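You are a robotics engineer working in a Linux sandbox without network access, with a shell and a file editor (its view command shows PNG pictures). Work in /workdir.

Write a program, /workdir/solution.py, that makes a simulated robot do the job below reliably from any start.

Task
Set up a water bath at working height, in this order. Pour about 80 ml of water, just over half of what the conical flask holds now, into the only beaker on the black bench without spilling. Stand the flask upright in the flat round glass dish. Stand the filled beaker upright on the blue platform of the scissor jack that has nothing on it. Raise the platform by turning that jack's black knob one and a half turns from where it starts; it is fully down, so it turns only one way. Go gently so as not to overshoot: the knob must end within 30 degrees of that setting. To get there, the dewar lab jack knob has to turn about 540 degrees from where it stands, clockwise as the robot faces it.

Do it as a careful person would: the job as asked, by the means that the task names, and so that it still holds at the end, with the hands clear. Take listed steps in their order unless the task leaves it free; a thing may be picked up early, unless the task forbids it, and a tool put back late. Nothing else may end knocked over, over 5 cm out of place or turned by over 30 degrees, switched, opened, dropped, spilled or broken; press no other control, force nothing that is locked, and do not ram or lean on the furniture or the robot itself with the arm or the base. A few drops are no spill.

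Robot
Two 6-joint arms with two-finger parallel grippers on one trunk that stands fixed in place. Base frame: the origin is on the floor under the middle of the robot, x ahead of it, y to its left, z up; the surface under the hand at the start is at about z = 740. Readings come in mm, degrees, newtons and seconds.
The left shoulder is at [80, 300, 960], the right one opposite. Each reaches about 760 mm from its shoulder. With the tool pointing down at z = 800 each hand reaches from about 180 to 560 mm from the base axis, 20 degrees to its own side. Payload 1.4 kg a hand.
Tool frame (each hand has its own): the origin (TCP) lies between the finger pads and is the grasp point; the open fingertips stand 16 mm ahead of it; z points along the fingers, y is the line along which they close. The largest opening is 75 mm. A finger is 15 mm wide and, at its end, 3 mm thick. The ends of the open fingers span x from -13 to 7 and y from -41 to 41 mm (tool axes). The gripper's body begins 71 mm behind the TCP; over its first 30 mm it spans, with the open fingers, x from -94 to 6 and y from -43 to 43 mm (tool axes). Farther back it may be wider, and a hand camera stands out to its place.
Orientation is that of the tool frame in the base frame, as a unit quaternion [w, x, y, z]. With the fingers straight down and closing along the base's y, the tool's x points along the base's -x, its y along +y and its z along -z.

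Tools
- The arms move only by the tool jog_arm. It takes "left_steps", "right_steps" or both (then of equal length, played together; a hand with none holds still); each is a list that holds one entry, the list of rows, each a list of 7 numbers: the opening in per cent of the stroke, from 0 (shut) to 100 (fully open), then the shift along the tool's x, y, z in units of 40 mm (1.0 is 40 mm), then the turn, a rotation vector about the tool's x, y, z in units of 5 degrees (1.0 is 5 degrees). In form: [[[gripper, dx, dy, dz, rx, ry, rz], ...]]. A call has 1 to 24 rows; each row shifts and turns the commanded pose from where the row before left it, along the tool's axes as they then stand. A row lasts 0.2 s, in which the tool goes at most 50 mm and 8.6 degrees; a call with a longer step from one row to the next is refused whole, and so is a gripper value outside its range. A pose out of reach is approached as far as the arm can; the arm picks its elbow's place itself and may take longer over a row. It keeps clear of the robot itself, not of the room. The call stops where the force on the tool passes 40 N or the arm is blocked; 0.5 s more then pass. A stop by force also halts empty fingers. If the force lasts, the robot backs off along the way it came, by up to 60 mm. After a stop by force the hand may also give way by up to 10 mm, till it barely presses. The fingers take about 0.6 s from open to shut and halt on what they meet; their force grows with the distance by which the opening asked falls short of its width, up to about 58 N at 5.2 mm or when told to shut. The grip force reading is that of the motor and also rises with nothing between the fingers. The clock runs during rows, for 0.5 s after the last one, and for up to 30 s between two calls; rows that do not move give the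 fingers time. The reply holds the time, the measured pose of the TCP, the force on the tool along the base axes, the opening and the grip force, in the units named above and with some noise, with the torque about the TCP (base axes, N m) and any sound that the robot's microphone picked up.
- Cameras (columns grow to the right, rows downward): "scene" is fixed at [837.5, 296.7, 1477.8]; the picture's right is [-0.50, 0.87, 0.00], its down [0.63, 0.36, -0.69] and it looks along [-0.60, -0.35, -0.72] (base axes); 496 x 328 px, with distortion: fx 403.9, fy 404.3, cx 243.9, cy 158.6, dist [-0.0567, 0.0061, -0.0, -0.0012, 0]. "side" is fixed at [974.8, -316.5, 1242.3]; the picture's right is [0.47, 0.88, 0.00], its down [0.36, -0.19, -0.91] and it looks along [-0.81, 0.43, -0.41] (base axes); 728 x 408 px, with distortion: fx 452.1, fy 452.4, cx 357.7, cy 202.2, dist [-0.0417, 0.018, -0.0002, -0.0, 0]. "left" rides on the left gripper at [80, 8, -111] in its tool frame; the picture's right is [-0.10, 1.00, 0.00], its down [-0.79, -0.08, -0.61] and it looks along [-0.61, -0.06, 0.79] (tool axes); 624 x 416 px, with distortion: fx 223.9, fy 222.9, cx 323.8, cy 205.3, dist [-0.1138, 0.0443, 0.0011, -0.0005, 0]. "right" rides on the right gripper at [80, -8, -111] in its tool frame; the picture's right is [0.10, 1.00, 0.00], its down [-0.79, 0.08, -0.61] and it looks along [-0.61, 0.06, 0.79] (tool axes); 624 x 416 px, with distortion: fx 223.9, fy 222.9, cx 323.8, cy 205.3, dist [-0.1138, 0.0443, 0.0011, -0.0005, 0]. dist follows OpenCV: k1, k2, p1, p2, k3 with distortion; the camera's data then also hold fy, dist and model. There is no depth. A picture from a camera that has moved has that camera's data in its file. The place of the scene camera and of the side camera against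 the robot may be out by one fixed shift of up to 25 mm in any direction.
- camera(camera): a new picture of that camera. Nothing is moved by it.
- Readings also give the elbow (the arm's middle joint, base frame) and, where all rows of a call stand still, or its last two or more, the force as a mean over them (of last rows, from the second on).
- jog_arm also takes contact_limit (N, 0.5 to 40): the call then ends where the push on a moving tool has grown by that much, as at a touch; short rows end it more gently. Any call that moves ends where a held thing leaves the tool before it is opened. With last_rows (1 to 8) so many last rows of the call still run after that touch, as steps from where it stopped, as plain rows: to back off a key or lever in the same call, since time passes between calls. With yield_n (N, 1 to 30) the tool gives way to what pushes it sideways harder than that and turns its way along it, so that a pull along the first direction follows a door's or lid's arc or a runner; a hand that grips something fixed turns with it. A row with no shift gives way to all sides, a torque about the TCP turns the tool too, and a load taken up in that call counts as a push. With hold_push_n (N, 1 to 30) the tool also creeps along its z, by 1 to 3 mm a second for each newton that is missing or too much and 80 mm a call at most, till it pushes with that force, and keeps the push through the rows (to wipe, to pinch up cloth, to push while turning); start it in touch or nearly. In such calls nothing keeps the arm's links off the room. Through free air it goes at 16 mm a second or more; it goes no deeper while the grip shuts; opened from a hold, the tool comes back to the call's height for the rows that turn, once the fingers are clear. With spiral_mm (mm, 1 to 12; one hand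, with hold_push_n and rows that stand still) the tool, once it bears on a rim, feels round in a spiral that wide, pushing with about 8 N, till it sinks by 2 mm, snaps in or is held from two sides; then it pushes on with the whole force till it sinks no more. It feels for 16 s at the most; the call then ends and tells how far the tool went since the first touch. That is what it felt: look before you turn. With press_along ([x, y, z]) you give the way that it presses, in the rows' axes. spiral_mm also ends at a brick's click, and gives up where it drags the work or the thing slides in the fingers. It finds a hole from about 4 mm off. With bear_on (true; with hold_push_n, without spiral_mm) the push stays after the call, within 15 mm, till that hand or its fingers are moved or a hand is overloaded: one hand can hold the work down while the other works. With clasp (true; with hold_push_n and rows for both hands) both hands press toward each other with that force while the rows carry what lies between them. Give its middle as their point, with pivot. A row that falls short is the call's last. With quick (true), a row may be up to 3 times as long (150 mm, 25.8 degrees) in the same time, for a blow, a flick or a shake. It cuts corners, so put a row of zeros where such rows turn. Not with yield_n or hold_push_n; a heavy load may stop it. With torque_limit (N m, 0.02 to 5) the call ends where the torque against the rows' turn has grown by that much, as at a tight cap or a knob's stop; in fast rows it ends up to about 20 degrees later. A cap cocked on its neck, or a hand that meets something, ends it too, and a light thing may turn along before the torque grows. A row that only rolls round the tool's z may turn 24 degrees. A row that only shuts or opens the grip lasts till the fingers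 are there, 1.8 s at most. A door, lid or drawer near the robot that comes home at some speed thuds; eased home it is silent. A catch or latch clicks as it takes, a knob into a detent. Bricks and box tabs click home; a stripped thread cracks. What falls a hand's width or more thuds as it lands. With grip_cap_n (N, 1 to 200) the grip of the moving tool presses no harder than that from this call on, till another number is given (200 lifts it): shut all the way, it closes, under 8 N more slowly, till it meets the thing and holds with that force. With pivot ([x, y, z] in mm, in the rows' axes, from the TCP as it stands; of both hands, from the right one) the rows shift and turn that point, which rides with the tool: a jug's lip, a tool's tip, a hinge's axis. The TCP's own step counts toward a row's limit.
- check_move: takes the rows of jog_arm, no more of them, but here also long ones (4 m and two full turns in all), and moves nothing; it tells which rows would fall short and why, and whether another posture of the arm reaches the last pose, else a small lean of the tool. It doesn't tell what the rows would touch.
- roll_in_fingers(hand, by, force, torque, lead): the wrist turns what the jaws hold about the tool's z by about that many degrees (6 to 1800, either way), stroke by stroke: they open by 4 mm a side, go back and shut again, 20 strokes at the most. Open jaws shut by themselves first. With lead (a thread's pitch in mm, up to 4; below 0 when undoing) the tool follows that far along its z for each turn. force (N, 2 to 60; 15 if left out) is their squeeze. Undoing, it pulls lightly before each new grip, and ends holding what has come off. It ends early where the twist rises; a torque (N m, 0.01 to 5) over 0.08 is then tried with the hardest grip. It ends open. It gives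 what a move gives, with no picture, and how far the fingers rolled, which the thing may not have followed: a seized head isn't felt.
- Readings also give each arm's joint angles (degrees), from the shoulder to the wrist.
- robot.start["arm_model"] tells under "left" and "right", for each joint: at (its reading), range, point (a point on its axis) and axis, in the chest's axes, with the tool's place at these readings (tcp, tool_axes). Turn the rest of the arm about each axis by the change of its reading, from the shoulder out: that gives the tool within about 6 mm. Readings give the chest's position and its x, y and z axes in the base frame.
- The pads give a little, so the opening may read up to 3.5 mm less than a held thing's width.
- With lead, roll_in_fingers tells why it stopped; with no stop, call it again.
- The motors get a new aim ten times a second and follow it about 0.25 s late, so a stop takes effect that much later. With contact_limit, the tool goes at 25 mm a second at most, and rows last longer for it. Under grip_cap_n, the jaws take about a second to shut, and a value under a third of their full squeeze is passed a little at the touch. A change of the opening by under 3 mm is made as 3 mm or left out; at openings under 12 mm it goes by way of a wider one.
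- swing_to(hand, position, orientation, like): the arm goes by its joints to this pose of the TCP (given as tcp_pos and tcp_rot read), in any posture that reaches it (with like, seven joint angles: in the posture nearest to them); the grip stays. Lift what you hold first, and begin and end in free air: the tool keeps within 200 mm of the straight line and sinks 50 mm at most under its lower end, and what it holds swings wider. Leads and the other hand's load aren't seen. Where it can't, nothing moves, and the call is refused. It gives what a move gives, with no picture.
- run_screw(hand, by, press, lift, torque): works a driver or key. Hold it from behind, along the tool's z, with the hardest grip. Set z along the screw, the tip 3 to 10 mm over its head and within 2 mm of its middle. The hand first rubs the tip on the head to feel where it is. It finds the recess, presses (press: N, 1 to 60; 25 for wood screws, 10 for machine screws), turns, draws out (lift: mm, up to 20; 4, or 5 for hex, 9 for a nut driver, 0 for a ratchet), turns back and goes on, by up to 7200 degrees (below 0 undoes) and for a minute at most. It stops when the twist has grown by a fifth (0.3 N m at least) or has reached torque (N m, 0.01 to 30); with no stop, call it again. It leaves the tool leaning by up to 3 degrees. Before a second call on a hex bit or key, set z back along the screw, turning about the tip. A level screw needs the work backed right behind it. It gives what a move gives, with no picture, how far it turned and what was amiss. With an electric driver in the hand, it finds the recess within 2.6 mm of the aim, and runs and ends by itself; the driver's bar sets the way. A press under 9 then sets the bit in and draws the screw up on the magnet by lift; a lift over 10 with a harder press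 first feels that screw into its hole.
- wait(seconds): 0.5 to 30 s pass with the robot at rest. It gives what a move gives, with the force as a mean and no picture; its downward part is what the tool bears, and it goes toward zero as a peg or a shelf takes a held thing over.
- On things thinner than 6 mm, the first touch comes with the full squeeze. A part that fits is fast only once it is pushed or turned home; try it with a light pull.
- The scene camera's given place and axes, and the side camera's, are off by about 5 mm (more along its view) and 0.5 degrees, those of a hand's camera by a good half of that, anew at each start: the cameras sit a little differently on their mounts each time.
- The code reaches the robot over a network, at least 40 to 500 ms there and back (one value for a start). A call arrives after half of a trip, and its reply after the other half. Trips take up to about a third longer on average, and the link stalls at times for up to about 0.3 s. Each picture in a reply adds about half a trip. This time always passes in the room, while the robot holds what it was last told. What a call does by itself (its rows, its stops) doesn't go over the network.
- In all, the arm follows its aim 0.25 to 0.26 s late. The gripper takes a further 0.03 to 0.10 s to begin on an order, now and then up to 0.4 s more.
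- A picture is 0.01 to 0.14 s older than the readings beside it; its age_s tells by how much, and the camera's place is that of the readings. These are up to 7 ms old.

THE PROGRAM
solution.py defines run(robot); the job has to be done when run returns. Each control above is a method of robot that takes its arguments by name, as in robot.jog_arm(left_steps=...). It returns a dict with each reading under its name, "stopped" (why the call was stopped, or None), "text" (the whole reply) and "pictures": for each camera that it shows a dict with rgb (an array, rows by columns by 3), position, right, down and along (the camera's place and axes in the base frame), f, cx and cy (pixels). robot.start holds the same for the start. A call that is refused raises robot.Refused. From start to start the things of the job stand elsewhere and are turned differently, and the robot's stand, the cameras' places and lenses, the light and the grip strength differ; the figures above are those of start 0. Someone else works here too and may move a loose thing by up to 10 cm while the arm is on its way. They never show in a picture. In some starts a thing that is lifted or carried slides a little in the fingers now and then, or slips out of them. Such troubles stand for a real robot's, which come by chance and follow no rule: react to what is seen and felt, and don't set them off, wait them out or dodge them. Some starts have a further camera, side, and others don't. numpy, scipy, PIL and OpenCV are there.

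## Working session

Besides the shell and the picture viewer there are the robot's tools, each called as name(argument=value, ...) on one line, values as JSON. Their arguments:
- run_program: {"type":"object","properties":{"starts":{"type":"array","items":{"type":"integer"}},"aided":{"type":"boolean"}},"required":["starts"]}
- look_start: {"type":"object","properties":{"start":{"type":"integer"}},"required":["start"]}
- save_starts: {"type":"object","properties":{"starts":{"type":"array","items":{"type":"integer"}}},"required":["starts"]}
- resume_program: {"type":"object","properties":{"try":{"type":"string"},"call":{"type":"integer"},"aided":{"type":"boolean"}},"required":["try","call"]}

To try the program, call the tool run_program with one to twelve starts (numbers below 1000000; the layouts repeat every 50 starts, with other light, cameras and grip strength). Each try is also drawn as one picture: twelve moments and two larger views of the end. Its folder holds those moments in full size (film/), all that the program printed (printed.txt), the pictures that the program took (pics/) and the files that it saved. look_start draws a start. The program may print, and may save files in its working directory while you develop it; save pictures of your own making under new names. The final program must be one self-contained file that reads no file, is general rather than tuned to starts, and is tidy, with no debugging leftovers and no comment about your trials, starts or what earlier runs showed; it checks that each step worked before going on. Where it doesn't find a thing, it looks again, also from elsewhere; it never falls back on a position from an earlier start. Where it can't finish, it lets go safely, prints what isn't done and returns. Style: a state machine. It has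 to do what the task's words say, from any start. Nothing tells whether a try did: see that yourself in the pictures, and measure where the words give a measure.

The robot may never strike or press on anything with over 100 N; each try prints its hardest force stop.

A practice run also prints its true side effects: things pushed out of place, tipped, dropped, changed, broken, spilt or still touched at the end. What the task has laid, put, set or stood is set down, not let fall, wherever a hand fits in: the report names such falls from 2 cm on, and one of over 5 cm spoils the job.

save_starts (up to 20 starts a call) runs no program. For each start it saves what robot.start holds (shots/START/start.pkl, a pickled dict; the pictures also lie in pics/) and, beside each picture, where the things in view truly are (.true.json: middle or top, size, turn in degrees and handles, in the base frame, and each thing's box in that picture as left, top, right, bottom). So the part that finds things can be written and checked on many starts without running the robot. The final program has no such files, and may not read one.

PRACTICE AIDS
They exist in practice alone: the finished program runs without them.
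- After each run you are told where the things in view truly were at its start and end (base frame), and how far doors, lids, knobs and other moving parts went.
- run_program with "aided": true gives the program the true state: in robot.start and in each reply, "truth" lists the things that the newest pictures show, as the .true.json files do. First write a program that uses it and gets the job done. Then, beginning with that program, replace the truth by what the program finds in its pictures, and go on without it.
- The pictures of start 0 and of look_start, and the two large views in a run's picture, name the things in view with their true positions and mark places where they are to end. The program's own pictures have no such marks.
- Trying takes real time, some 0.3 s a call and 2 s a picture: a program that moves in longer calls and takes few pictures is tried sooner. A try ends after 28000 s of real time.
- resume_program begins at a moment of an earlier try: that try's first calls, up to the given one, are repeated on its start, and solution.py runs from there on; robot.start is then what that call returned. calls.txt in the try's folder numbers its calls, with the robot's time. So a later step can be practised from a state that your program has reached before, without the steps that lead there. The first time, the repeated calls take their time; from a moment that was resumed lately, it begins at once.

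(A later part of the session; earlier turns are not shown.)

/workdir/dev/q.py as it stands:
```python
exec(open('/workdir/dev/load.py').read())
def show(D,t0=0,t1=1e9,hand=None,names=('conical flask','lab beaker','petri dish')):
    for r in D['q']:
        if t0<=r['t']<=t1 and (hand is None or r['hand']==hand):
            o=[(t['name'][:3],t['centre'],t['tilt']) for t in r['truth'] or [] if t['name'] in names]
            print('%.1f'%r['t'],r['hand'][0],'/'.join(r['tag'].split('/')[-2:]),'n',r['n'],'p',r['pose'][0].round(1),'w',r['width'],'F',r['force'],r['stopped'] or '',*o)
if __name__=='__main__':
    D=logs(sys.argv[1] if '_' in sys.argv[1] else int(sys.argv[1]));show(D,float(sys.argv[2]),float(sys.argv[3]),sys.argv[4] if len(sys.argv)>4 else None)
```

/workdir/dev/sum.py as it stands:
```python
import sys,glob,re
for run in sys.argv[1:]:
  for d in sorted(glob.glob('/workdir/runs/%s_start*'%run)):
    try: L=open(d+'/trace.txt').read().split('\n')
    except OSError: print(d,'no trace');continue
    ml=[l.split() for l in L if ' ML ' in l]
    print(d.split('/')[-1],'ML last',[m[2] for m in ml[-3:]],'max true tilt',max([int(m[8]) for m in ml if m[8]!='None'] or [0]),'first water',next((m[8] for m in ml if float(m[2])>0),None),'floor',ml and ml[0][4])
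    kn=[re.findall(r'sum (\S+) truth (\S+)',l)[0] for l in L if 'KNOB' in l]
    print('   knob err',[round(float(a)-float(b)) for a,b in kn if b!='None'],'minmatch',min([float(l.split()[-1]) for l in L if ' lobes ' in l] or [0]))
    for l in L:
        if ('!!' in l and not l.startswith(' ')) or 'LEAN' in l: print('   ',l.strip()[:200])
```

```bash
cd /workdir; python3 dev/sum.py 034; cat src/p3_glass.py
```

```text
034_start113 ML last ['81.0', '81.0', '81.0'] max true tilt 90 first water 83 floor 3.50
   knob err [0, 0, 1, 1, 0, 0, 0, 0, 0, 0, 0, 2, 0, 0, 1, 0, 2, 0] minmatch 0.72
    332 LEAN m 1.14 [ 448.68 -320.11  751.5 ] [0. 3. 0.] true 1
034_start114 ML last ['81.9', '81.9', '81.0'] max true tilt 90 first water 83 floor 2.75
   knob err [0, 1, 1, 1, 0, 1, 1, 0, 1, 0, 0, 0, 0, 0, 0, 0, 0, 0] minmatch 0.71
    401 LEAN m 1.18 [ 413.7  -299.37  751.5 ] [-1.  3.  0.] true 1
034_start116 ML last ['81.0', '81.9', '81.0'] max true tilt 90 first water 83 floor 2.75
   knob err [0, 2, 0, 2, 2, 1, 0, 1, 1, 1, 1, 0, 1, 2, 0, 1, 2, 0] minmatch 0.69
    360 LEAN m 1.08 [ 448.75 -435.91  751.5 ] [-1. -3.  0.] true 3
034_start117 ML last ['83.6', '84.5', '84.5'] max true tilt 90 first water 82 floor 3.50
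   knob err [0, 1, -1, 2, 1, 1, 1, 0, 1, 0, 1, 0, 1, 0, 0, 0, 2, 0] minmatch 0.72
    401 LEAN m 1.08 [ 336.67 -271.68  751.5 ] [0. 1. 0.] true 1


# ---------------------------------------------------------------- glassware

class Glass:
    """A round glass thing.

    `foot` is the ring (radius, height) whose near half stands out bright against the bench, `rings` are seen all
    round, `walls` are the straight runs (r0, z0, r1, z1) of its outline, and `posts` (radius, top) enclose it.
    """

    def __init__(self, name, foot, rings, walls, posts, threshold):
        self.name, self.foot, self.walls, self.posts, self.threshold = name, foot, walls, posts, threshold
        self.radius, self.height = max(posts)[0], posts[-1][1]
        self.arcs = np.array([(*foot, a) for a in np.linspace(-75, 75, 24)]
                             + [(r, z, a) for r, z in rings for a in np.linspace(0, 360, int(0.8 * r), endpoint=False)]).T
        self.wall = np.array([(r0 + (r1 - r0) * t, z0 + (z1 - z0) * t, (r1 - r0) / (z1 - z0), side)
                              for r0, z0, r1, z1 in walls for t in np.linspace(0, 1, int((z1 - z0) / 7))
                              for side in (1, -1)]).reshape(-1, 4).T

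    def outline(self, eyes):
        """Points and directions of its visible lines, foot first, in its own axes, for each of these eye points."""
        facing = np.arctan2(eyes[:, 1:2], eyes[:, :1])
        r, z, a = self.arcs
        a = facing + a * DEG
        arcs = np.stack([r * np.cos(a), r * np.sin(a), z + 0 * a, -np.sin(a), np.cos(a), 0 * a], -1)
        r, z, slope, side = self.wall
        a = facing + side * np.arccos(np.clip((r + slope * (eyes[:, 2:] - z)) / np.hypot(eyes[:, :1], eyes[:, 1:2]), -1, 1))
        walls = np.stack([r * np.cos(a), r * np.sin(a), z + 0 * a, slope * np.cos(a), slope * np.sin(a), 1 + 0 * a], -1)
        lines = np.concatenate([arcs, walls], 1)
        return lines[..., :3], lines[..., 3:]

    def hide_in(self, view, pose):
        """Masks the thing in a picture, so that it is not taken for another."""
        place, axes = pose
        view.hide(view.project(self.outline((view.p - place)[None] @ axes)[0][0] @ axes.T + place))

    def balls(self):
        """Balls (x, y, z, radius) that cover it, in its own axes."""
        return np.array([(*((r - 12) * heading(a) + z * UP), 12) for (r, top), z in zip(self.posts, (12, 42, 78, 132))
                         for a in range(0, 360, 45)])

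    def match(self, views, places, blur, axes=np.eye(3)):
        """How well the pictures show the thing with its foot at each of these places: about 0 (not at all) to 1."""
        total, count = np.zeros(len(places)), np.zeros(len(places))
        for view in views:
            points, tangents = self.outline((view.p - places) @ axes)
            points = points @ axes.T + places[:, None]
            uv = view.project(points)
            along = view.project(points + tangents @ axes.T) - uv
            along = np.exp(1j * np.arctan2(along[..., 1], along[..., 0]))
            lines, steps = view.grain(blur)
            fit = (sample(lines, uv) / along ** 2).real
            fit[:, :24] += (1j * sample(steps, uv[:, :24]) / along[:, :24]).real
            shown = view.shows(uv)
            total += (fit * shown).sum(1)
            count += shown.sum(1)
        return total / np.maximum(count, 0.75 * points.shape[1] * np.sqrt(len(views)))

    def refine(self, views, place, axes=np.eye(3)):
        for half, cell in ((4.0, 1.0), (1.0, 0.25)):
            places = plan_grid(place, half, cell, place[2]).reshape(-1, 3)
            score = self.match(views, places, 0.8, axes)
            place = places[score.argmax()]
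        return place, float(score.max())

    def search(self, views, places, axes=np.eye(3)):
        """The best of these places for the thing, refined: (place, match)."""
        score = np.concatenate([self.match(views, part, 1.6, axes) for part in np.array_split(places, len(places) // 2000 + 1)])
        found = []
        for _ in range(3):
            peak = places[score.argmax()]
            found.append(self.refine(views, peak, axes))
            score[np.linalg.norm(places - peak, axis=1) < 9] = -1
        return max(found, key=lambda f: f[1])

    def fit_lean(self, views, place):
        """How the thing stands near a place: (match, its foot, its lean as a rotation vector)."""
        best = (0.0, place, np.zeros(3))
        for half, cell, steepest, step, blur in ((15.0, 3.0, 15, 3, 1.6), (3.0, 1.0, 2, 1, 0.8)):
            places, fits = plan_grid(best[1], half, cell, place[2]).reshape(-1, 3), []
            for lean in plan_grid(best[2], steepest, step, 0).reshape(-1, 3):
                score = self.match(views, places, blur, turn(lean))
                fits.append((float(score.max()), places[score.argmax()], lean))
            best = max(fits, key=lambda fit: fit[0])
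        return best


FLASK = Glass("flask", (41.3, 4.3), ((17, 145),), ((41.2, 6, 20.5, 86), (15.7, 106, 16.2, 139)),
              ((42, 30), (35, 60), (28, 100), (19, 146)), 0.8)
BEAKER = Glass("beaker", (33.8, 3.8), ((34.6, 95.8),), ((33.9, 8, 34.1, 90),), ((35, 30), (35, 60), (38, 96)), 0.62)
DISH = Glass("dish", (43.2, 3), ((43, 2.5), (43.2, 15)), (), ((45, 15),), 0.56)
HELD_FLASK = Glass("flask", FLASK.foot, ((17.3, 144.5), (17.3, 145.5), (17.3, 146.5)), FLASK.walls, FLASK.posts, 0.8)


def fit_in_hand(thing, view, tool, grasp, pivots, slides, asides, blur):
    """The best match for a held thing, among these turns about the pads and shifts up its axis and aside: (match, grasp)."""
    shifted = grasp[0] + np.array([slide * grasp[1][:, 2] + (0, aside, 0) for slide in slides for aside in asides])
    fits = []
    for pivot in pivots:
        places, axes = shifted @ rot_y(pivot).T, rot_y(pivot) @ grasp[1]
        score = thing.match([view], tool[0] + places @ tool[1].T, blur, tool[1] @ axes)
        fits.append((float(score.max()), (places[score.argmax()], axes)))
    return max(fits, key=lambda fit: fit[0])


class LevelGauge:
    """Reads the beaker's content from the far edge of the water's surface, against a picture of it empty.

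    Below that edge the far wall looks lighter than it did; drops above it show only as thin streaks.
    """

    HEIGHTS = np.arange(-3, 62, 0.25)
    INNER_RADIUS = 33.3

    def __init__(self, views, place, dry):
        self.place, self.floor = place, 2.75
        self.empty = np.mean([self.wall(view) for view in views], axis=0)
        if dry:
            fading = -np.median(ndimage.gaussian_filter1d(self.empty, 4, axis=0, order=1), axis=1)
            self.floor = self.HEIGHTS[np.where((self.HEIGHTS > 0) & (self.HEIGHTS < 6), fading, -np.inf).argmax()]
        else:
            self.empty[:] = np.median(self.empty[self.HEIGHTS > 42], axis=0)

    def wall(self, view):
        """The far wall's brightness by height and direction."""
        around = np.array([heading(azimuth(self.place - view.p) + a) for a in np.linspace(-55, 55, 45)])
        uv = view.project(self.place + self.INNER_RADIUS * around + self.HEIGHTS[:, None, None] * UP)
        return sample(view.rgb.astype(np.float32).mean(2) + 2, uv)

    def millilitres(self, view):
        wall = self.wall(view)
        exposure = np.percentile((wall / self.empty)[self.HEIGHTS > 42], 40)
        lighter = ndimage.gaussian_filter1d(np.percentile(wall / exposure - self.empty, 40, axis=1), 2)
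        above = self.HEIGHTS > self.floor + 1.5
        plateau = lighter[above & (self.HEIGHTS < 42)].max()
        if plateau < 0.13 * np.median(self.empty):
            return 0.0
        wet = np.minimum(lighter / plateau, 0.8) - 0.4
        height = self.HEIGHTS[above][np.cumsum(wet[above]).argmax()]
        return np.pi * self.INNER_RADIUS ** 2 * (height - self.floor) / 1000
```

run_program(starts=[118,119,120,121,122,123], aided=true)

```text
start 118: the program ran to its end; ended at 664 s after 409 calls; force stops 0; side effects: none; picture: runs/035_start118/film.png
truly, at the start (base frame, mm): conical flask middle [646.0, -244.0, 812.0], turned -149.0 degrees; lab beaker middle [389.0, 191.0, 787.0], turned 56.0 degrees; petri dish middle [438.0, -220.0, 747.0], turned 69.0 degrees; dewar lab jack top top [580.0, -50.0, 796.0], turned -90.0 degrees; dewar lab jack knob middle [483.0, -50.0, 768.0], turned to -0.0 degrees (shut 0.0, open 5040.0); wiping cloth middle [457.0, 428.0, 741.0], its own corners [[334.0, 554.0, 741.0], [330.0, 315.0, 741.0], [571.0, 308.0, 741.0], [576.0, 547.0, 741.0]], 100% lying open; lid middle [640.0, 310.0, 829.0], turned -90.0 degrees; lid middle [640.0, 390.0, 829.0], turned -90.0 degrees; silica sand jar middle [640.0, 310.0, 786.0], turned -90.0 degrees; silica gel jar middle [640.0, 390.0, 786.0], turned -90.0 degrees; dewar lab jack thrust collar middle [490.0, -50.0, 768.0], slid to -0.0 (shut -2.0, open 70.0); soapy water tray middle [628.0, -450.0, 761.0], turned -90.0 degrees; dewar lab jack lower inner arm middle [536.0, -50.0, 764.0], turned to -0.0 degrees (shut -2.0, open 62.0); dewar lab jack upper inner arm middle [548.0, -50.0, 779.0], turned to -0.0 degrees (shut -2.0, open 62.0); dewar lab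 jack platform middle [580.0, -50.0, 793.0], slid to -0.0 (shut 0.0, open 126.0); lab thermometer middle [360.0, -600.0, 745.0], turned -90.0 degrees
truly, at the end (base frame, mm): conical flask middle [438.0, -220.0, 824.0], turned -145.0 degrees; lab beaker middle [578.0, -57.0, 857.0], turned 81.0 degrees; petri dish middle [438.0, -220.0, 747.0], turned 68.0 degrees; dewar lab jack top top [579.0, -50.0, 809.0], turned -90.0 degrees; dewar lab jack knob middle [483.0, -50.0, 775.0], turned to 537.0 degrees (shut 0.0, open 5040.0); lid middle [640.0, 390.0, 829.0], turned -90.0 degrees; lid middle [640.0, 310.0, 829.0], turned -90.0 degrees; wiping cloth middle [457.0, 428.0, 741.0], its own corners [[334.0, 554.0, 741.0], [330.0, 315.0, 741.0], [571.0, 308.0, 741.0], [576.0, 547.0, 741.0]], 100% lying open; silica gel jar middle [640.0, 390.0, 786.0], turned -90.0 degrees; silica sand jar middle [640.0, 310.0, 786.0], turned -90.0 degrees; front organiser lid middle [747.0, 227.0, 896.0], turned to -0.0 degrees (shut 0.0, open 100.0); soapy water tray middle [628.0, -450.0, 761.0], turned -90.0 degrees; lab thermometer middle [360.0, -600.0, 745.0], turned -90.0 degrees; dewar lab jack thrust collar middle [490.0, -50.0, 775.0], slid to 6.8 (shut -2.0, open 70.0); dewar lab jack upper inner arm middle [548.0, -50.0, 791.0], turned to 4.8 degrees (shut -2.0, open 62.0); dewar lab jack platform middle [579.0, -50.0, 806.0], slid to 13.4 (shut 0.0, open 126.0)
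truly, parts that move: dewar lab jack knob turns from 0 (shut) to 5040 (open) degrees: -0 at the start, -0 to 537 on the way, 537 at the end; dewar lab jack thrust collar slides from -2 (shut) to 70 (open) mm: -0 at the start, -0 to 6.8 on the way, 6.8 at the end; dewar lab jack lower inner arm turns from -2 (shut) to 62 (open) degrees: -0 at the start, -0 to 2.4 on the way, 2.4 at the end; dewar lab jack upper inner arm turns from -2 (shut) to 62 (open) degrees: -0 at the start, -0 to 4.8 on the way, 4.8 at the end; dewar lab jack platform slides from 0 (shut) to 126 (open) mm: -0 at the start, -0 to 13.4 on the way, 13.4 at the end; front organiser lid turns from 0 (shut) to 100 (open) degrees: -0 at the start, -0 to -0 on the way, -0 at the end; dewar lab jack upper outer arm turns from -2 (shut) to 62 (open) degrees: -0 at the start, -0 to 4.8 on the way, 4.8 at the end; dewar lab jack lower outer arm turns from -2 (shut) to 62 (open) degrees: -0 at the start, -0 to 4.8 on the way, 4.8 at the end

start 119: the program ran to its end; ended at 1578 s after 758 calls; force stops 0; side effects: beaker a tipped; picture: runs/035_start119/film.png
truly, at the start (base frame, mm): conical flask middle [456.0, -299.0, 812.0], turned 32.0 degrees; lab beaker middle [644.0, 164.0, 787.0], turned -80.0 degrees; petri dish middle [340.0, -161.0, 747.0], turned 81.0 degrees; dewar lab jack top top [587.0, -163.0, 796.0], turned -135.0 degrees; dewar lab jack knob middle [518.0, -94.0, 768.0], turned to -0.0 degrees (shut 0.0, open 5040.0); soapy water tray middle [338.0, -479.0, 761.0], turned -135.0 degrees; dewar lab jack platform middle [587.0, -163.0, 793.0], slid to -0.0 (shut 0.0, open 126.0); dewar lab jack upper inner arm middle [565.0, -140.0, 779.0], turned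 to -0.0 degrees (shut -2.0, open 62.0); dewar lab jack lower inner arm middle [556.0, -132.0, 764.0], turned to -0.0 degrees (shut -2.0, open 62.0); dewar lab jack upper outer arm middle [609.0, -185.0, 779.0], turned to -0.0 degrees (shut -2.0, open 62.0); ultrasonic cleaner start key middle [538.0, -528.0, 815.0], slid to -0.0 (shut 0.0, open 2.0); dewar lab jack lower outer arm middle [618.0, -193.0, 764.0], turned to -0.0 degrees (shut -2.0, open 62.0); dewar lab jack middle [587.0, -163.0, 748.0], turned -135.0 degrees; foam pad middle [480.0, -599.0, 882.0]; slit foam collar middle [480.0, -602.0, 907.0]; ultrasonic cleaner lid middle [471.0, -606.0, 867.0], turned to -0.0 degrees (shut 0.0, open 100.0)
truly, at the end (base frame, mm): conical flask middle [341.0, -156.0, 824.0], turned 68.0 degrees; lab beaker middle [556.0, -121.0, 832.0], turned -128.0 degrees; petri dish middle [342.0, -156.0, 747.0], turned 77.0 degrees; dewar lab jack top top [587.0, -163.0, 796.0], turned -135.0 degrees; dewar lab jack knob middle [518.0, -94.0, 768.0], turned to -0.0 degrees (shut 0.0, open 5040.0); slit foam collar middle [480.0, -602.0, 907.0]; foam pad middle [480.0, -599.0, 882.0]; ultrasonic cleaner lid middle [471.0, -606.0, 867.0], turned to -0.0 degrees (shut 0.0, open 100.0); ultrasonic cleaner start key middle [538.0, -528.0, 815.0], slid to -0.0 (shut 0.0, open 2.0); soapy water tray middle [338.0, -479.0, 761.0], turned -135.0 degrees; dewar lab jack platform middle [587.0, -163.0, 793.0], slid to -0.0 (shut 0.0, open 126.0); dewar lab jack upper outer arm middle [609.0, -185.0, 779.0], turned to -0.0 degrees (shut -2.0, open 62.0); dewar lab jack upper inner arm middle [565.0, -140.0, 779.0], turned to -0.0 degrees (shut -2.0, open 62.0); ultrasonic cleaner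 middle [479.0, -612.0, 802.0], turned -136.0 degrees; dewar lab jack lower outer arm middle [618.0, -193.0, 764.0], turned to -0.0 degrees (shut -2.0, open 62.0); dewar lab jack lower inner arm middle [556.0, -132.0, 764.0], turned to -0.0 degrees (shut -2.0, open 62.0)
truly, parts that move: dewar lab jack knob turns from 0 (shut) to 5040 (open) degrees: -0 at the start, -0 to -0 on the way, -0 at the end; dewar lab jack platform slides from 0 (shut) to 126 (open) mm: -0 at the start, -0 to -0 on the way, -0 at the end; dewar lab jack upper inner arm turns from -2 (shut) to 62 (open) degrees: -0 at the start, -0 to -0 on the way, -0 at the end; dewar lab jack lower inner arm turns from -2 (shut) to 62 (open) degrees: -0 at the start, -0 to -0 on the way, -0 at the end; dewar lab jack upper outer arm turns from -2 (shut) to 62 (open) degrees: -0 at the start, -0 to -0 on the way, -0 at the end; ultrasonic cleaner start key slides from 0 (shut) to 2 (open) mm: -0 at the start, -0 to -0 on the way, -0 at the end; dewar lab jack lower outer arm turns from -2 (shut) to 62 (open) degrees: -0 at the start, -0 to -0 on the way, -0 at the end; ultrasonic cleaner lid turns from 0 (shut) to 100 (open) degrees: -0 at the start, -0 to -0 on the way, -0 at the end
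Trouble: not found: the beaker
Trouble: not found: the beaker
Trouble: not found: the beaker
Trouble: not found: the beaker
Trouble: not found: the beaker
Trouble: not found: the beaker
Trouble: not found: the beaker
Trouble: not found: the beaker
Trouble: not found: the beaker
Trouble: not found: the beaker
Not done: standing the beaker on the jack
Not done: turning the knob

start 120: the program ran to its end; ended at 677 s after 441 calls; force stops 0; side effects: none; picture: runs/035_start120/film.png
truly, at the start (base frame, mm): conical flask middle [633.0, -197.0, 812.0], turned -83.0 degrees; lab beaker middle [539.0, 292.0, 787.0], turned 69.0 degrees; petri dish middle [489.0, -342.0, 747.0], turned -56.0 degrees; dewar lab jack top top [580.0, 0.0, 796.0], turned -90.0 degrees; dewar lab jack knob middle [483.0, 0.0, 768.0], turned to -0.0 degrees (shut 0.0, open 5040.0); wiping cloth middle [457.0, 478.0, 741.0], its own corners [[334.0, 604.0, 741.0], [330.0, 365.0, 741.0], [571.0, 358.0, 741.0], [576.0, 597.0, 741.0]], 100% lying open; lid middle [640.0, 360.0, 829.0], turned -90.0 degrees; silica sand jar middle [640.0, 360.0, 786.0], turned -90.0 degrees; soapy water tray middle [628.0, -400.0, 761.0], turned -90.0 degrees; lid middle [640.0, 440.0, 829.0], turned -90.0 degrees; lab thermometer middle [360.0, -550.0, 745.0], turned -90.0 degrees; silica gel jar middle [640.0, 440.0, 786.0], turned -90.0 degrees; marker pen middle [430.0, -600.0, 749.0], turned -90.0 degrees; dewar lab jack thrust collar middle [490.0, 0.0, 768.0], slid to -0.0 (shut -2.0, open 70.0); front organiser lid middle [747.0, 277.0, 896.0], turned to -0.0 degrees (shut 0.0, open 100.0); dewar lab jack upper inner arm middle [548.0, 0.0, 779.0], turned to -0.0 degrees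 (shut -2.0, open 62.0)
truly, at the end (base frame, mm): conical flask middle [490.0, -345.0, 824.0], turned -100.0 degrees; lab beaker middle [581.0, -4.0, 857.0], turned 40.0 degrees; petri dish middle [491.0, -345.0, 747.0], turned -57.0 degrees; dewar lab jack top top [579.0, 0.0, 809.0], turned -90.0 degrees; dewar lab jack knob middle [483.0, 1.0, 775.0], turned to 538.1 degrees (shut 0.0, open 5040.0); lid middle [640.0, 360.0, 829.0], turned -90.0 degrees; lid middle [640.0, 440.0, 829.0], turned -90.0 degrees; wiping cloth middle [457.0, 478.0, 741.0], its own corners [[334.0, 604.0, 741.0], [330.0, 365.0, 741.0], [571.0, 358.0, 741.0], [576.0, 597.0, 741.0]], 100% lying open; silica sand jar middle [640.0, 360.0, 786.0], turned -90.0 degrees; soapy water tray middle [628.0, -400.0, 761.0], turned -90.0 degrees; front organiser lid middle [747.0, 277.0, 896.0], turned to -0.0 degrees (shut 0.0, open 100.0); silica gel jar middle [640.0, 440.0, 786.0], turned -90.0 degrees; lab thermometer middle [360.0, -550.0, 745.0], turned -90.0 degrees; marker pen middle [430.0, -600.0, 749.0], turned -90.0 degrees; slit foam collar middle [815.0, -386.0, 907.0]; foam pad middle [812.0, -384.0, 882.0]
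truly, parts that move: dewar lab jack knob turns from 0 (shut) to 5040 (open) degrees: -0 at the start, -0 to 538.1 on the way, 538.1 at the end; dewar lab jack thrust collar slides from -2 (shut) to 70 (open) mm: -0 at the start, -0 to -0 on the way, -0 at the end; front organiser lid turns from 0 (shut) to 100 (open) degrees: -0 at the start, -0 to -0 on the way, -0 at the end; dewar lab jack upper inner arm turns from -2 (shut) to 62 (open) degrees: -0 at the start, -0 to 4.8 on the way, 4.8 at the end; dewar lab jack lower inner arm turns from -2 (shut) to 62 (open) degrees: -0 at the start, -0 to 2.4 on the way, 2.4 at the end; dewar lab jack platform slides from 0 (shut) to 126 (open) mm: -0 at the start, -0 to 13.5 on the way, 13.5 at the end; dewar lab jack upper outer arm turns from -2 (shut) to 62 (open) degrees: -0 at the start, -0 to 4.8 on the way, 4.8 at the end; dewar lab jack lower outer arm turns from -2 (shut) to 62 (open) degrees: -0 at the start, -0 to 4.8 on the way, 4.8 at the end

start 121: the program ran to its end; ended at 654 s after 413 calls; force stops 0; side effects: none; picture: runs/035_start121/film.png
truly, at the start (base frame, mm): conical flask middle [569.0, -228.0, 812.0], turned 105.0 degrees; lab beaker middle [365.0, 89.0, 787.0], turned -160.0 degrees; petri dish middle [408.0, -410.0, 747.0], turned 68.0 degrees; dewar lab jack top top [530.0, -50.0, 796.0], turned -90.0 degrees; dewar lab jack knob middle [433.0, -50.0, 768.0], turned to -0.0 degrees (shut 0.0, open 5040.0); wiping cloth middle [407.0, 428.0, 741.0], its own corners [[284.0, 554.0, 741.0], [280.0, 315.0, 741.0], [521.0, 308.0, 741.0], [526.0, 547.0, 741.0]], 100% lying open; lid middle [590.0, 310.0, 829.0], turned -90.0 degrees; lid middle [590.0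, 390.0, 829.0], turned -90.0 degrees; silica sand jar middle [590.0, 310.0, 786.0], turned -90.0 degrees; silica gel jar middle [590.0, 390.0, 786.0], turned -90.0 degrees; soapy water tray middle [578.0, -450.0, 761.0], turned -90.0 degrees; dewar lab jack thrust collar middle [440.0, -50.0, 768.0], slid to -0.0 (shut -2.0, open 70.0); dewar lab jack upper inner arm middle [498.0, -50.0, 779.0], turned to -0.0 degrees (shut -2.0, open 62.0); dewar lab jack lower inner arm middle [486.0, -50.0, 764.0], turned to -0.0 degrees (shut -2.0, open 62.0); dewar lab jack platform middle [530.0, -50.0, 793.0], slid to -0.0 (shut 0.0, open 126.0); front organiser lid middle [697.0, 227.0, 896.0], turned to -0.0 degrees (shut 0.0, open 100.0)
truly, at the end (base frame, mm): conical flask middle [410.0, -415.0, 824.0], turned 80.0 degrees; lab beaker middle [531.0, -49.0, 857.0], turned -118.0 degrees; petri dish middle [411.0, -415.0, 747.0], turned 67.0 degrees; dewar lab jack top top [529.0, -50.0, 809.0], turned -90.0 degrees; dewar lab jack knob middle [433.0, -50.0, 775.0], turned to 539.4 degrees (shut 0.0, open 5040.0); lid middle [590.0, 310.0, 829.0], turned -90.0 degrees; lid middle [590.0, 390.0, 829.0], turned -90.0 degrees; wiping cloth middle [407.0, 428.0, 741.0], its own corners [[284.0, 554.0, 741.0], [280.0, 315.0, 741.0], [521.0, 308.0, 741.0], [526.0, 547.0, 741.0]], 100% lying open; silica sand jar middle [590.0, 310.0, 786.0], turned -90.0 degrees; silica gel jar middle [590.0, 390.0, 786.0], turned -90.0 degrees; front organiser lid middle [697.0, 227.0, 896.0], turned to -0.0 degrees (shut 0.0, open 100.0); soapy water tray middle [578.0, -450.0, 761.0], turned -90.0 degrees; second organiser lid middle [754.0, 227.0, 896.0], turned to -0.0 degrees (shut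 0.0, open 100.0); slit foam collar middle [765.0, -436.0, 907.0]; foam pad middle [762.0, -434.0, 882.0]; ultrasonic cleaner lid middle [762.0, -446.0, 867.0], turned to -0.0 degrees (shut 0.0, open 100.0)
truly, parts that move: dewar lab jack knob turns from 0 (shut) to 5040 (open) degrees: -0 at the start, -0 to 539.4 on the way, 539.4 at the end; dewar lab jack thrust collar slides from -2 (shut) to 70 (open) mm: -0 at the start, -0 to -0 on the way, -0 at the end; dewar lab jack upper inner arm turns from -2 (shut) to 62 (open) degrees: -0 at the start, -0 to 4.8 on the way, 4.8 at the end; dewar lab jack lower inner arm turns from -2 (shut) to 62 (open) degrees: -0 at the start, -0 to 2.4 on the way, 2.4 at the end; dewar lab jack platform slides from 0 (shut) to 126 (open) mm: -0 at the start, -0 to 13.5 on the way, 13.5 at the end; front organiser lid turns from 0 (shut) to 100 (open) degrees: -0 at the start, -0 to -0 on the way, -0 at the end; dewar lab jack upper outer arm turns from -2 (shut) to 62 (open) degrees: -0 at the start, -0 to 4.8 on the way, 4.8 at the end; dewar lab jack lower outer arm turns from -2 (shut) to 62 (open) degrees: -0 at the start, -0 to 4.8 on the way, 4.8 at the end

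start 122: the program ran to its end; ended at 661 s after 401 calls; force stops 0; side effects: none; picture: runs/035_start122/film.png
truly, at the start (base frame, mm): conical flask middle [613.0, -295.0, 812.0], turned -130.0 degrees; lab beaker middle [465.0, 167.0, 787.0], turned -155.0 degrees; petri dish middle [373.0, -215.0, 747.0], turned 3.0 degrees; dewar lab jack top top [580.0, -50.0, 796.0], turned -90.0 degrees; dewar lab jack knob middle [483.0, -50.0, 768.0], turned to -0.0 degrees (shut 0.0, open 5040.0); wiping cloth middle [457.0, 428.0, 741.0], its own corners [[334.0, 554.0, 741.0], [330.0, 315.0, 741.0], [571.0, 308.0, 741.0], [576.0, 547.0, 741.0]], 100% lying open; lid middle [640.0, 310.0, 829.0], turned -90.0 degrees; lid middle [640.0, 390.0, 829.0], turned -90.0 degrees; silica sand jar middle [640.0, 310.0, 786.0], turned -90.0 degrees; silica gel jar middle [640.0, 390.0, 786.0], turned -90.0 degrees; dewar lab jack thrust collar middle [490.0, -50.0, 768.0], slid to -0.0 (shut -2.0, open 70.0); soapy water tray middle [628.0, -450.0, 761.0], turned -90.0 degrees; dewar lab jack lower inner arm middle [536.0, -50.0, 764.0], turned to -0.0 degrees (shut -2.0, open 62.0); dewar lab jack platform middle [580.0, -50.0, 793.0], slid to -0.0 (shut 0.0, open 126.0); lab thermometer middle [360.0, -600.0, 745.0], turned -90.0 degrees; dewar lab jack middle [580.0, -50.0, 748.0], turned -90.0 degrees
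truly, at the end (base frame, mm): conical flask middle [374.0, -216.0, 824.0], turned -116.0 degrees; lab beaker middle [579.0, -51.0, 857.0], turned -170.0 degrees; petri dish middle [374.0, -216.0, 747.0], turned 3.0 degrees; dewar lab jack top top [577.0, -50.0, 809.0], turned -90.0 degrees; dewar lab jack knob middle [481.0, -50.0, 775.0], turned to 538.3 degrees (shut 0.0, open 5040.0); lid middle [640.0, 310.0, 829.0], turned -90.0 degrees; lid middle [640.0, 390.0, 829.0], turned -90.0 degrees; wiping cloth middle [457.0, 428.0, 741.0], its own corners [[334.0, 554.0, 741.0], [330.0, 315.0, 741.0], [571.0, 308.0, 741.0], [576.0, 547.0, 741.0]], 100% lying open; silica sand jar middle [640.0, 310.0, 786.0], turned -90.0 degrees; silica gel jar middle [640.0, 390.0, 786.0], turned -90.0 degrees; front organiser lid middle [747.0, 227.0, 896.0], turned to -0.0 degrees (shut 0.0, open 100.0); soapy water tray middle [628.0, -450.0, 761.0], turned -90.0 degrees; lab thermometer middle [360.0, -600.0, 745.0], turned -90.0 degrees; dewar lab jack thrust collar middle [488.0, -50.0, 775.0], slid to 6.8 (shut -2.0, open 70.0); dewar lab jack upper inner arm middle [546.0, -50.0, 791.0], turned to 4.8 degrees (shut -2.0, open 62.0); dewar lab jack platform middle [577.0, -50.0, 807.0], slid to 13.5 (shut 0.0, open 126.0)
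truly, parts that move: dewar lab jack knob turns from 0 (shut) to 5040 (open) degrees: -0 at the start, -0 to 538.3 on the way, 538.3 at the end; dewar lab jack thrust collar slides from -2 (shut) to 70 (open) mm: -0 at the start, -0 to 6.8 on the way, 6.8 at the end; dewar lab jack lower inner arm turns from -2 (shut) to 62 (open) degrees: -0 at the start, -0 to 2.4 on the way, 2.4 at the end; dewar lab jack platform slides from 0 (shut) to 126 (open) mm: -0 at the start, -0 to 13.5 on the way, 13.5 at the end; front organiser lid turns from 0 (shut) to 100 (open) degrees: -0 at the start, -0 to -0 on the way, -0 at the end; dewar lab jack upper outer arm turns from -2 (shut) to 62 (open) degrees: -0 at the start, -0 to 4.8 on the way, 4.8 at the end; dewar lab jack lower outer arm turns from -2 (shut) to 62 (open) degrees: -0 at the start, -0 to 4.8 on the way, 4.8 at the end; second organiser lid turns from 0 (shut) to 100 (open) degrees: -0 at the start, -0 to -0 on the way, -0 at the end

start 123: the program ran to its end; ended at 794 s after 473 calls; force stops 0; side effects: none; picture: runs/035_start123/film.png
truly, at the start (base frame, mm): conical flask middle [572.0, -232.0, 812.0], turned -110.0 degrees; lab beaker middle [532.0, 180.0, 787.0], turned 45.0 degrees; petri dish middle [381.0, -172.0, 747.0], turned -157.0 degrees; dewar lab jack top top [530.0, 0.0, 796.0], turned -90.0 degrees; dewar lab jack knob middle [433.0, 0.0, 768.0], turned to -0.0 degrees (shut 0.0, open 5040.0); lid middle [590.0, 360.0, 829.0], turned -90.0 degrees; silica sand jar middle [590.0, 360.0, 786.0], turned -90.0 degrees; wiping cloth middle [407.0, 478.0, 741.0], its own corners [[284.0, 604.0, 741.0], [280.0, 365.0, 741.0], [521.0, 358.0, 741.0], [526.0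, 597.0, 741.0]], 100% lying open; lid middle [590.0, 440.0, 829.0], turned -90.0 degrees; soapy water tray middle [578.0, -400.0, 761.0], turned -90.0 degrees; silica gel jar middle [590.0, 440.0, 786.0], turned -90.0 degrees; front organiser lid middle [697.0, 277.0, 896.0], turned to -0.0 degrees (shut 0.0, open 100.0); lab thermometer middle [310.0, -550.0, 745.0], turned -90.0 degrees; dewar lab jack thrust collar middle [440.0, 0.0, 768.0], slid to -0.0 (shut -2.0, open 70.0); marker pen middle [380.0, -600.0, 749.0], turned -90.0 degrees; dewar lab jack lower inner arm middle [486.0, 0.0, 764.0], turned to -0.0 degrees (shut -2.0, open 62.0)
truly, at the end (base frame, mm): conical flask middle [382.0, -172.0, 824.0], turned -88.0 degrees; lab beaker middle [529.0, -6.0, 857.0], turned 23.0 degrees; petri dish middle [382.0, -172.0, 747.0], turned -162.0 degrees; dewar lab jack top top [530.0, 0.0, 809.0], turned -90.0 degrees; dewar lab jack knob middle [434.0, 0.0, 775.0], turned to 538.7 degrees (shut 0.0, open 5040.0); lid middle [590.0, 360.0, 829.0], turned -90.0 degrees; lid middle [590.0, 440.0, 829.0], turned -90.0 degrees; front organiser lid middle [697.0, 277.0, 896.0], turned to -0.0 degrees (shut 0.0, open 100.0); silica sand jar middle [590.0, 360.0, 786.0], turned -90.0 degrees; silica gel jar middle [590.0, 440.0, 786.0], turned -90.0 degrees; wiping cloth middle [407.0, 478.0, 741.0], its own corners [[284.0, 604.0, 741.0], [280.0, 365.0, 741.0], [521.0, 358.0, 741.0], [526.0, 597.0, 741.0]], 100% lying open; soapy water tray middle [578.0, -400.0, 761.0], turned -90.0 degrees; second organiser lid middle [754.0, 277.0, 896.0], turned to -0.0 degrees (shut 0.0, open 100.0); slit foam collar middle [765.0, -386.0, 907.0]; foam pad middle [762.0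, -384.0, 882.0]; lab thermometer middle [310.0, -550.0, 745.0], turned -90.0 degrees
truly, parts that move: dewar lab jack knob turns from 0 (shut) to 5040 (open) degrees: -0 at the start, -0 to 538.7 on the way, 538.7 at the end; front organiser lid turns from 0 (shut) to 100 (open) degrees: -0 at the start, -0 to -0 on the way, -0 at the end; dewar lab jack thrust collar slides from -2 (shut) to 70 (open) mm: -0 at the start, -0 to 6.8 on the way, 6.8 at the end; dewar lab jack lower inner arm turns from -2 (shut) to 62 (open) degrees: -0 at the start, -0 to 2.4 on the way, 2.4 at the end; second organiser lid turns from 0 (shut) to 100 (open) degrees: -0 at the start, -0 to -0 on the way, -0 at the end; dewar lab jack platform slides from 0 (shut) to 126 (open) mm: -0 at the start, -0 to 13.5 on the way, 13.5 at the end; dewar lab jack upper outer arm turns from -2 (shut) to 62 (open) degrees: -0 at the start, -0 to 4.8 on the way, 4.8 at the end; dewar lab jack lower outer arm turns from -2 (shut) to 62 (open) degrees: -0 at the start, -0 to 4.8 on the way, 4.8 at the end
```

```bash
cd /workdir; python3 dev/sum.py 035 | grep -v "knob err\|not found" | cut -c1-150; grep -v "ML \|lobes\|read_knob" runs/035_start119/trace.txt | cut -c1-180 | awk '/check_flask/{f=1} f' | head -22; cat dev/q2.py
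```

```text
035_start118 ML last ['80.1', '80.1', '80.1'] max true tilt 89 first water 83 floor 3.00
    325 LEAN m 1.09 [ 447.82 -225.99  751.5 ] [-1. -1.  0.] true 1
035_start119 ML last ['100.2', '100.2', '100.2'] max true tilt 70 first water 53 floor 4.00
    387 LEAN m 1.10 [ 342.6 -148.9  751.5] [ 1. -2.  0.] true 3
035_start120 ML last ['78.4', '78.4', '79.3'] max true tilt 89 first water 83 floor 3.25
    352 LEAN m 1.13 [ 488.54 -360.99  751.5 ] [-1.  2.  0.] true 1
035_start121 ML last ['80.1', '80.1', '80.1'] max true tilt 90 first water 83 floor 4.25
    318 LEAN m 1.12 [ 409.11 -416.74  751.5 ] [0. 0. 0.] true 1
035_start122 ML last ['76.6', '77.5', '77.5'] max true tilt 89 first water 84 floor 3.50
    310 LEAN m 1.08 [ 366.92 -218.3   751.5 ] [-1.  4.  0.] true 1
035_start123 ML last ['78.4', '78.4', '78.4'] max true tilt 89 first water 83 floor 3.25
    358 LEAN m 1.10 [ 383.97 -170.02  751.5 ] [-1.  0.  0.] true 0
379 stand_flask [] -> check_flask 
387 LEAN m 1.10 [ 342.6 -148.9  751.5] [ 1. -2.  0.] true 3
392 check_flask [] -> step_done 
    397 spot ['beaker'] -> None 
    402 spot ['beaker'] -> None 
    406 spot ['beaker'] -> None 
    474 survey !! Trouble('not found: the beaker')
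  474 locate !! Trouble('not found: the beaker')
474 stand_beaker !! Trouble('not found: the beaker')
  478 free_hand ['left'] -> None 
  480 free_hand ['right'] -> None 
  547 survey !! Trouble('not found: the beaker')
547 recover !! Trouble('not found: the beaker')
  551 free_hand ['left'] -> None 
  552 free_hand ['right'] -> None 
  620 survey !! Trouble('not found: the beaker')
620 recover !! Trouble('not found: the beaker')
  624 free_hand ['left'] -> None 
  625 free_hand ['right'] -> None 
  662 survey [] -> None {'dish': [341.6, -149.9, 740.0], 'beaker': [711.7, 276.4, 740.0], 'flask': [341.6, -149.9, 751.5]}
662 recover [] -> next_step 
    667 spot ['beaker'] -> None 
exec(open('/workdir/dev/load.py').read())
D=logs(sys.argv[1]);t0,t1=map(float,sys.argv[2:4]);d0=None
for r in D['q']:
    if t0<=r['t']<=t1 and ('seat_flask' in r['tag']) and 'carry' not in r['tag']:
        T={t['name']:t for t in r['truth']};f,d=T['conical flask'],T['petri dish']
        if r['grasp'] is not None: p,R=compose(r['pose'],r['grasp']);a,_=compose(r['aim'],r['grasp']);az=azimuth(R[:,0])
        if d0 is None or r['t']-tl>15: d0=np.array(d['centre']);p0=p.copy();az0=az;print()
        tl=r['t'];Z=rot_z(az0);ft=np.array(f['centre'])-72.4*R[:,2]
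        print('%.0f %-10s'%(r['t'],r['tag'].split('/')[-1]),'n%2d'%r['n'],'enc',((p-at_height(p0,BENCH))@Z).round(1),'lag',((p-a)@Z).round(1),'tilt %.0f/%d'%(np.arccos(R[2,2])/DEG,f['tilt']),'foot-dish',((ft-at_height(d['centre'],BENCH))@Z).round(),'dish',((d['centre']-d0)@Z)[:2].round(),d['tilt'],'Fz %.0f'%r['force'][2])
```

```bash
cd /workdir; grep -v "lobes\|read_knob" runs/035_start119/trace.txt | cut -c1-180 | awk '/put_flask_back/{exit} {print}' | tail -42; python3 dev/q.py 035_start119 195 290 | cut -c1-200 | tail -45
```

```text
  75 survey [] -> None {'flask': [453.4, -288.0, 740.0], 'beaker': [636.9, 175.2, 740.0], 'dish': [336.9, -152.0, 740.0]}
75 prepare [] -> next_step 
    83 spot ['beaker'] -> [637.7  175.48 740.  ] 
  83 locate ['beaker', 'left'] -> [637.7  175.48 740.  ] 
      91 spot ['beaker'] -> [638.45 176.98 740.  ] 
    114 FIT beaker foot shift [1.7 1.  1.5] ddip 2.0 m 0.91 true tilt 0
    114 FIT beaker foot shift [  8.7   0.  -11.7] ddip 8.0 m 0.29 true tilt 0
    114 check_grip ['left'] ->  [(68.3, np.float64(34.2))]
  114 take ['left', 'beaker', 35] -> None [(68.3, np.float64(34.2))]
    120 FIT beaker foot shift [-1.8  1.   0.1] ddip -2.0 m 0.96 true tilt 1
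    120 FIT beaker foot shift [ -0.    1.  -13.5] ddip 0.0 m 0.22 true tilt 1
      130 touch_down ['left'] -> 740.1871119782002 
    130 lower ['left'] -> True 
    137 let_go ['left'] -> None [('conical', [456.0, -299.0, 812.0], 0), ('lab bea', [538.0, 30.0, 787.0], 0), ('petri d', [340.0, -161.0, 747.0], 0)]
  137 stand ['left'] -> None 
    141 spot ['beaker'] -> [534.81  38.12 740.  ] 
  141 locate ['beaker', 'left'] -> [534.81  38.12 740.  ] 
141 arrange [] -> pour 
      147 spot ['flask'] -> [ 458.17 -291.03  740.  ] 
    166 FIT flask foot shift [0. 0. 0.] ddip 0.0 m 0.39 true tilt 1
    166 FIT flask foot shift [ -7.    1.  -14.7] ddip -3.0 m 0.10 true tilt 1
    166 check_grip ['right'] ->  [(35.8, np.float64(14.4))]
  166 take ['right', 'flask', 15] -> None [(35.8, np.float64(14.4))]
  180 FIT flask foot shift [ 6.1 -1.   1.5] ddip 3.0 m 0.46 true tilt 48
  180 FIT flask foot shift [  6.9   0.  -11.9] ddip 3.0 m 0.23 true tilt 48
  180 check_grip ['right'] ->  [(35.6, np.float64(14.4))]
  182 spot ['beaker'] -> [534.31  40.12 740.  ] 
  195 ML 0.0 floor 4.00 tilt 71.8 true 61
  200 ML 0.0 floor 4.00 tilt 73.4 true 63
  205 ML 0.0 floor 4.00 tilt 75.5 true 64
  210 ML 0.0 floor 4.00 tilt 77.0 true 65
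  215 ML 0.0 floor 4.00 tilt 78.8 true 66
  220 ML 0.0 floor 4.00 tilt 80.4 true 66
  225 ML 0.0 floor 4.00 tilt 82.4 true 68
  230 ML 0.0 floor 4.00 tilt 84.1 true 70
  234 ML 122.8 floor 4.00 tilt 86.1 true 53
  244 ML 100.2 floor 4.00 tilt 79.8 true 47
  244 ML 100.2 floor 4.00 tilt 79.8 true 47
  244 ML 100.2 floor 4.00 tilt 79.8 true 47
  244 fill [] -> True 
198.0 r fill/tip_to n 7 p [517.   60.8 878.3] w 35.6 F [-6.  -2.9 -3. ]  ('con', [493.0, 88.0, 856.0], 63) ('lab', [538.0, 30.0, 787.0], 0) ('pet', [340.0, -161.0, 747.0], 0)
203.0 r fill/tip_to n 7 p [517.7  61.  878.5] w 35.6 F [ 6.7  3.8 -0.7]  ('con', [494.0, 89.0, 856.0], 64) ('lab', [538.0, 30.0, 787.0], 0) ('pet', [340.0, -161.0, 747.0], 0)
207.9 r fill/tip_to n 7 p [516.8  60.3 877. ] w 35.6 F [-4.3 -1.5 -2.4]  ('con', [493.0, 88.0, 856.0], 65) ('lab', [538.0, 30.0, 787.0], 0) ('pet', [340.0, -161.0, 747.0], 0)
212.8 r fill/tip_to n 7 p [517.7  59.7 876.1] w 35.6 F [-8.2 -4.3 -3.4]  ('con', [494.0, 88.0, 855.0], 66) ('lab', [538.0, 30.0, 787.0], 0) ('pet', [340.0, -161.0, 747.0], 0)
217.8 r fill/tip_to n 7 p [518.2  60.  876.2] w 35.6 F [ 0.   0.1 -1.6]  ('con', [495.0, 90.0, 855.0], 66) ('lab', [538.0, 30.0, 787.0], 0) ('pet', [340.0, -161.0, 747.0], 0)
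222.7 r fill/tip_to n 7 p [517.4  59.8 875. ] w 35.6 F [-8.4 -2.9 -3.7]  ('con', [494.0, 90.0, 855.0], 68) ('lab', [538.0, 30.0, 787.0], 0) ('pet', [340.0, -161.0, 747.0], 0)
227.7 r fill/tip_to n 7 p [517.2  59.8 875.7] w 35.6 F [-5.6 -1.1 -2.4]  ('con', [494.0, 91.0, 857.0], 70) ('lab', [538.0, 30.0, 787.0], 0) ('pet', [340.0, -161.0, 747.0], 0)
232.6 r fill/tip_to n 7 p [517.3  59.9 875.5] w 35.3 F [-0.4  0.4 -1.6]  ('con', [510.0, 90.0, 838.0], 53) ('lab', [538.0, 30.0, 787.0], 0) ('pet', [340.0, -161.0, 747.0], 0)
237.7 r fill/tip_to n 8 p [514.2  61.5 872.9] w 35.3 F [14.3  6.9 -1.8]  ('con', [509.0, 88.0, 831.0], 47) ('lab', [538.0, 30.0, 788.0], 0) ('pet', [340.0, -161.0, 747.0], 0)
249.2 r pour/tip_to n 13 p [510.9  60.2 882.4] w 35.3 F [11.8  8.6 -2.3]  ('con', [520.0, 70.0, 832.0], 26) ('lab', [545.0, 21.0, 791.0], 6) ('pet', [340.0, -161.0, 747.0], 0)
252.1 r pour n 9 p [511.9  60.2 943.4] w 35.3 F [-5.9 -4.6 -5. ]  ('con', [521.0, 70.0, 894.0], 26) ('lab', [543.0, 26.0, 787.0], 0) ('pet', [340.0, -161.0, 747.0], 0)
260.9 r lower/carry n 34 p [ 460.  -290.6  882.4] w 34.7 F [0.4 1.7 0.7]  ('con', [478.0, -315.0, 847.0], 26) ('lab', [556.0, -121.0, 832.0], 88) ('pet', [340.0, -161.0, 747.0], 0)
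262.2 r stand/lower n 2 p [ 460.  -290.7  882.4] w 34.7 F [-0.27  1.13 -0.09]  ('con', [478.0, -315.0, 847.0], 26) ('lab', [556.0, -121.0, 832.0], 88) ('pet', [340.0, -161.0, 747.0], 0)
265.0 r stand/lower n 5 p [ 460.  -290.7  871.4] w 34.7 F [ 0.2  0.6 -0.6]  ('con', [478.0, -315.0, 837.0], 26) ('lab', [556.0, -121.0, 832.0], 88) ('pet', [340.0, -161.0, 747.0], 0)
266.3 r stand/lower n 2 p [ 460.1 -293.   877.5] w 34.7 F [-0.4  0.2 -4.3]  ('con', [478.0, -317.0, 843.0], 27) ('lab', [556.0, -121.0, 832.0], 88) ('pet', [340.0, -161.0, 747.0], 0)
268.9 r lower/touch_down n 8 p [ 459.2 -293.3  865.1] w 34.7 F [-1.4  0.8 -0.5]  ('con', [478.0, -318.0, 831.0], 27) ('lab', [556.0, -121.0, 832.0], 88) ('pet', [340.0, -161.0, 747.0], 0)
270.3 r lower/touch_down n 2 p [ 459.6 -293.5  862.1] w 34.7 F [ 0.1 -0.1  0.1]  ('con', [478.0, -318.0, 828.0], 27) ('lab', [556.0, -121.0, 832.0], 88) ('pet', [340.0, -161.0, 747.0], 0)
271.6 r lower/touch_down n 2 p [ 459.5 -293.4  859.1] w 34.7 F [ 0.6  0.  -0.2]  ('con', [478.0, -318.0, 825.0], 27) ('lab', [556.0, -121.0, 832.0], 88) ('pet', [340.0, -161.0, 747.0], 0)
272.9 r lower/touch_down n 2 p [ 459.7 -293.8  855.5] w 34.7 F [-0.3  2.4  1. ]  ('con', [479.0, -318.0, 822.0], 27) ('lab', [556.0, -121.0, 832.0], 88) ('pet', [340.0, -161.0, 747.0], 0)
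274.3 r lower/touch_down n 2 p [ 460.  -293.7  854.7] w 34.7 F [-0.1  0.4  1.3]  ('con', [479.0, -318.0, 821.0], 27) ('lab', [556.0, -121.0, 832.0], 88) ('pet', [340.0, -161.0, 747.0], 0)
275.6 r lower/touch_down n 2 p [ 461.  -293.4  854.4] w 34.7 F [ 0.  -0.4  0.9]  ('con', [480.0, -319.0, 821.0], 27) ('lab', [556.0, -121.0, 832.0], 88) ('pet', [340.0, -161.0, 747.0], 0)
277.3 r stand/let_go n 4 p [ 460.7 -292.3  853.9] w 34.7 F [-0.1 -1.2 -1.6]  ('con', [480.0, -319.0, 821.0], 28) ('lab', [556.0, -121.0, 832.0], 88) ('pet', [340.0, -161.0, 747.0], 0)
278.9 r stand/let_go n 2 p [ 459.3 -293.2  851.8] w 74.8 F [ 0.81 -0.38 -2.3 ]  ('con', [525.0, -363.0, 813.0], 0) ('lab', [556.0, -121.0, 832.0], 88) ('pet', [340.0, -161.0, 747.0], 0)
282.4 r stand/let_go n 13 p [ 402.3 -247.3  870.8] w 74.8 F [ 2.5  0.3 -1.7]  ('con', [525.0, -363.0, 813.0], 0) ('lab', [556.0, -121.0, 832.0], 88) ('pet', [340.0, -161.0, 747.0], 0)
285.6 l stand_flask n 11 p [ 405.1  353.9 1078.9] w 75.0 F [4.9 0.7 4.4]  ('con', [525.0, -363.0, 813.0], 0) ('lab', [556.0, -121.0, 832.0], 88) ('pet', [340.0, -161.0, 747.0], 0)
289.1 r stand_flask/locate n 13 p [ 296.  -172.5  875.6] w 74.8 F [-1.5  0.  -2.4]  ('con', [525.0, -363.0, 813.0], 0) ('lab', [556.0, -121.0, 832.0], 88) ('pet', [340.0, -161.0, 747.0], 0)
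```

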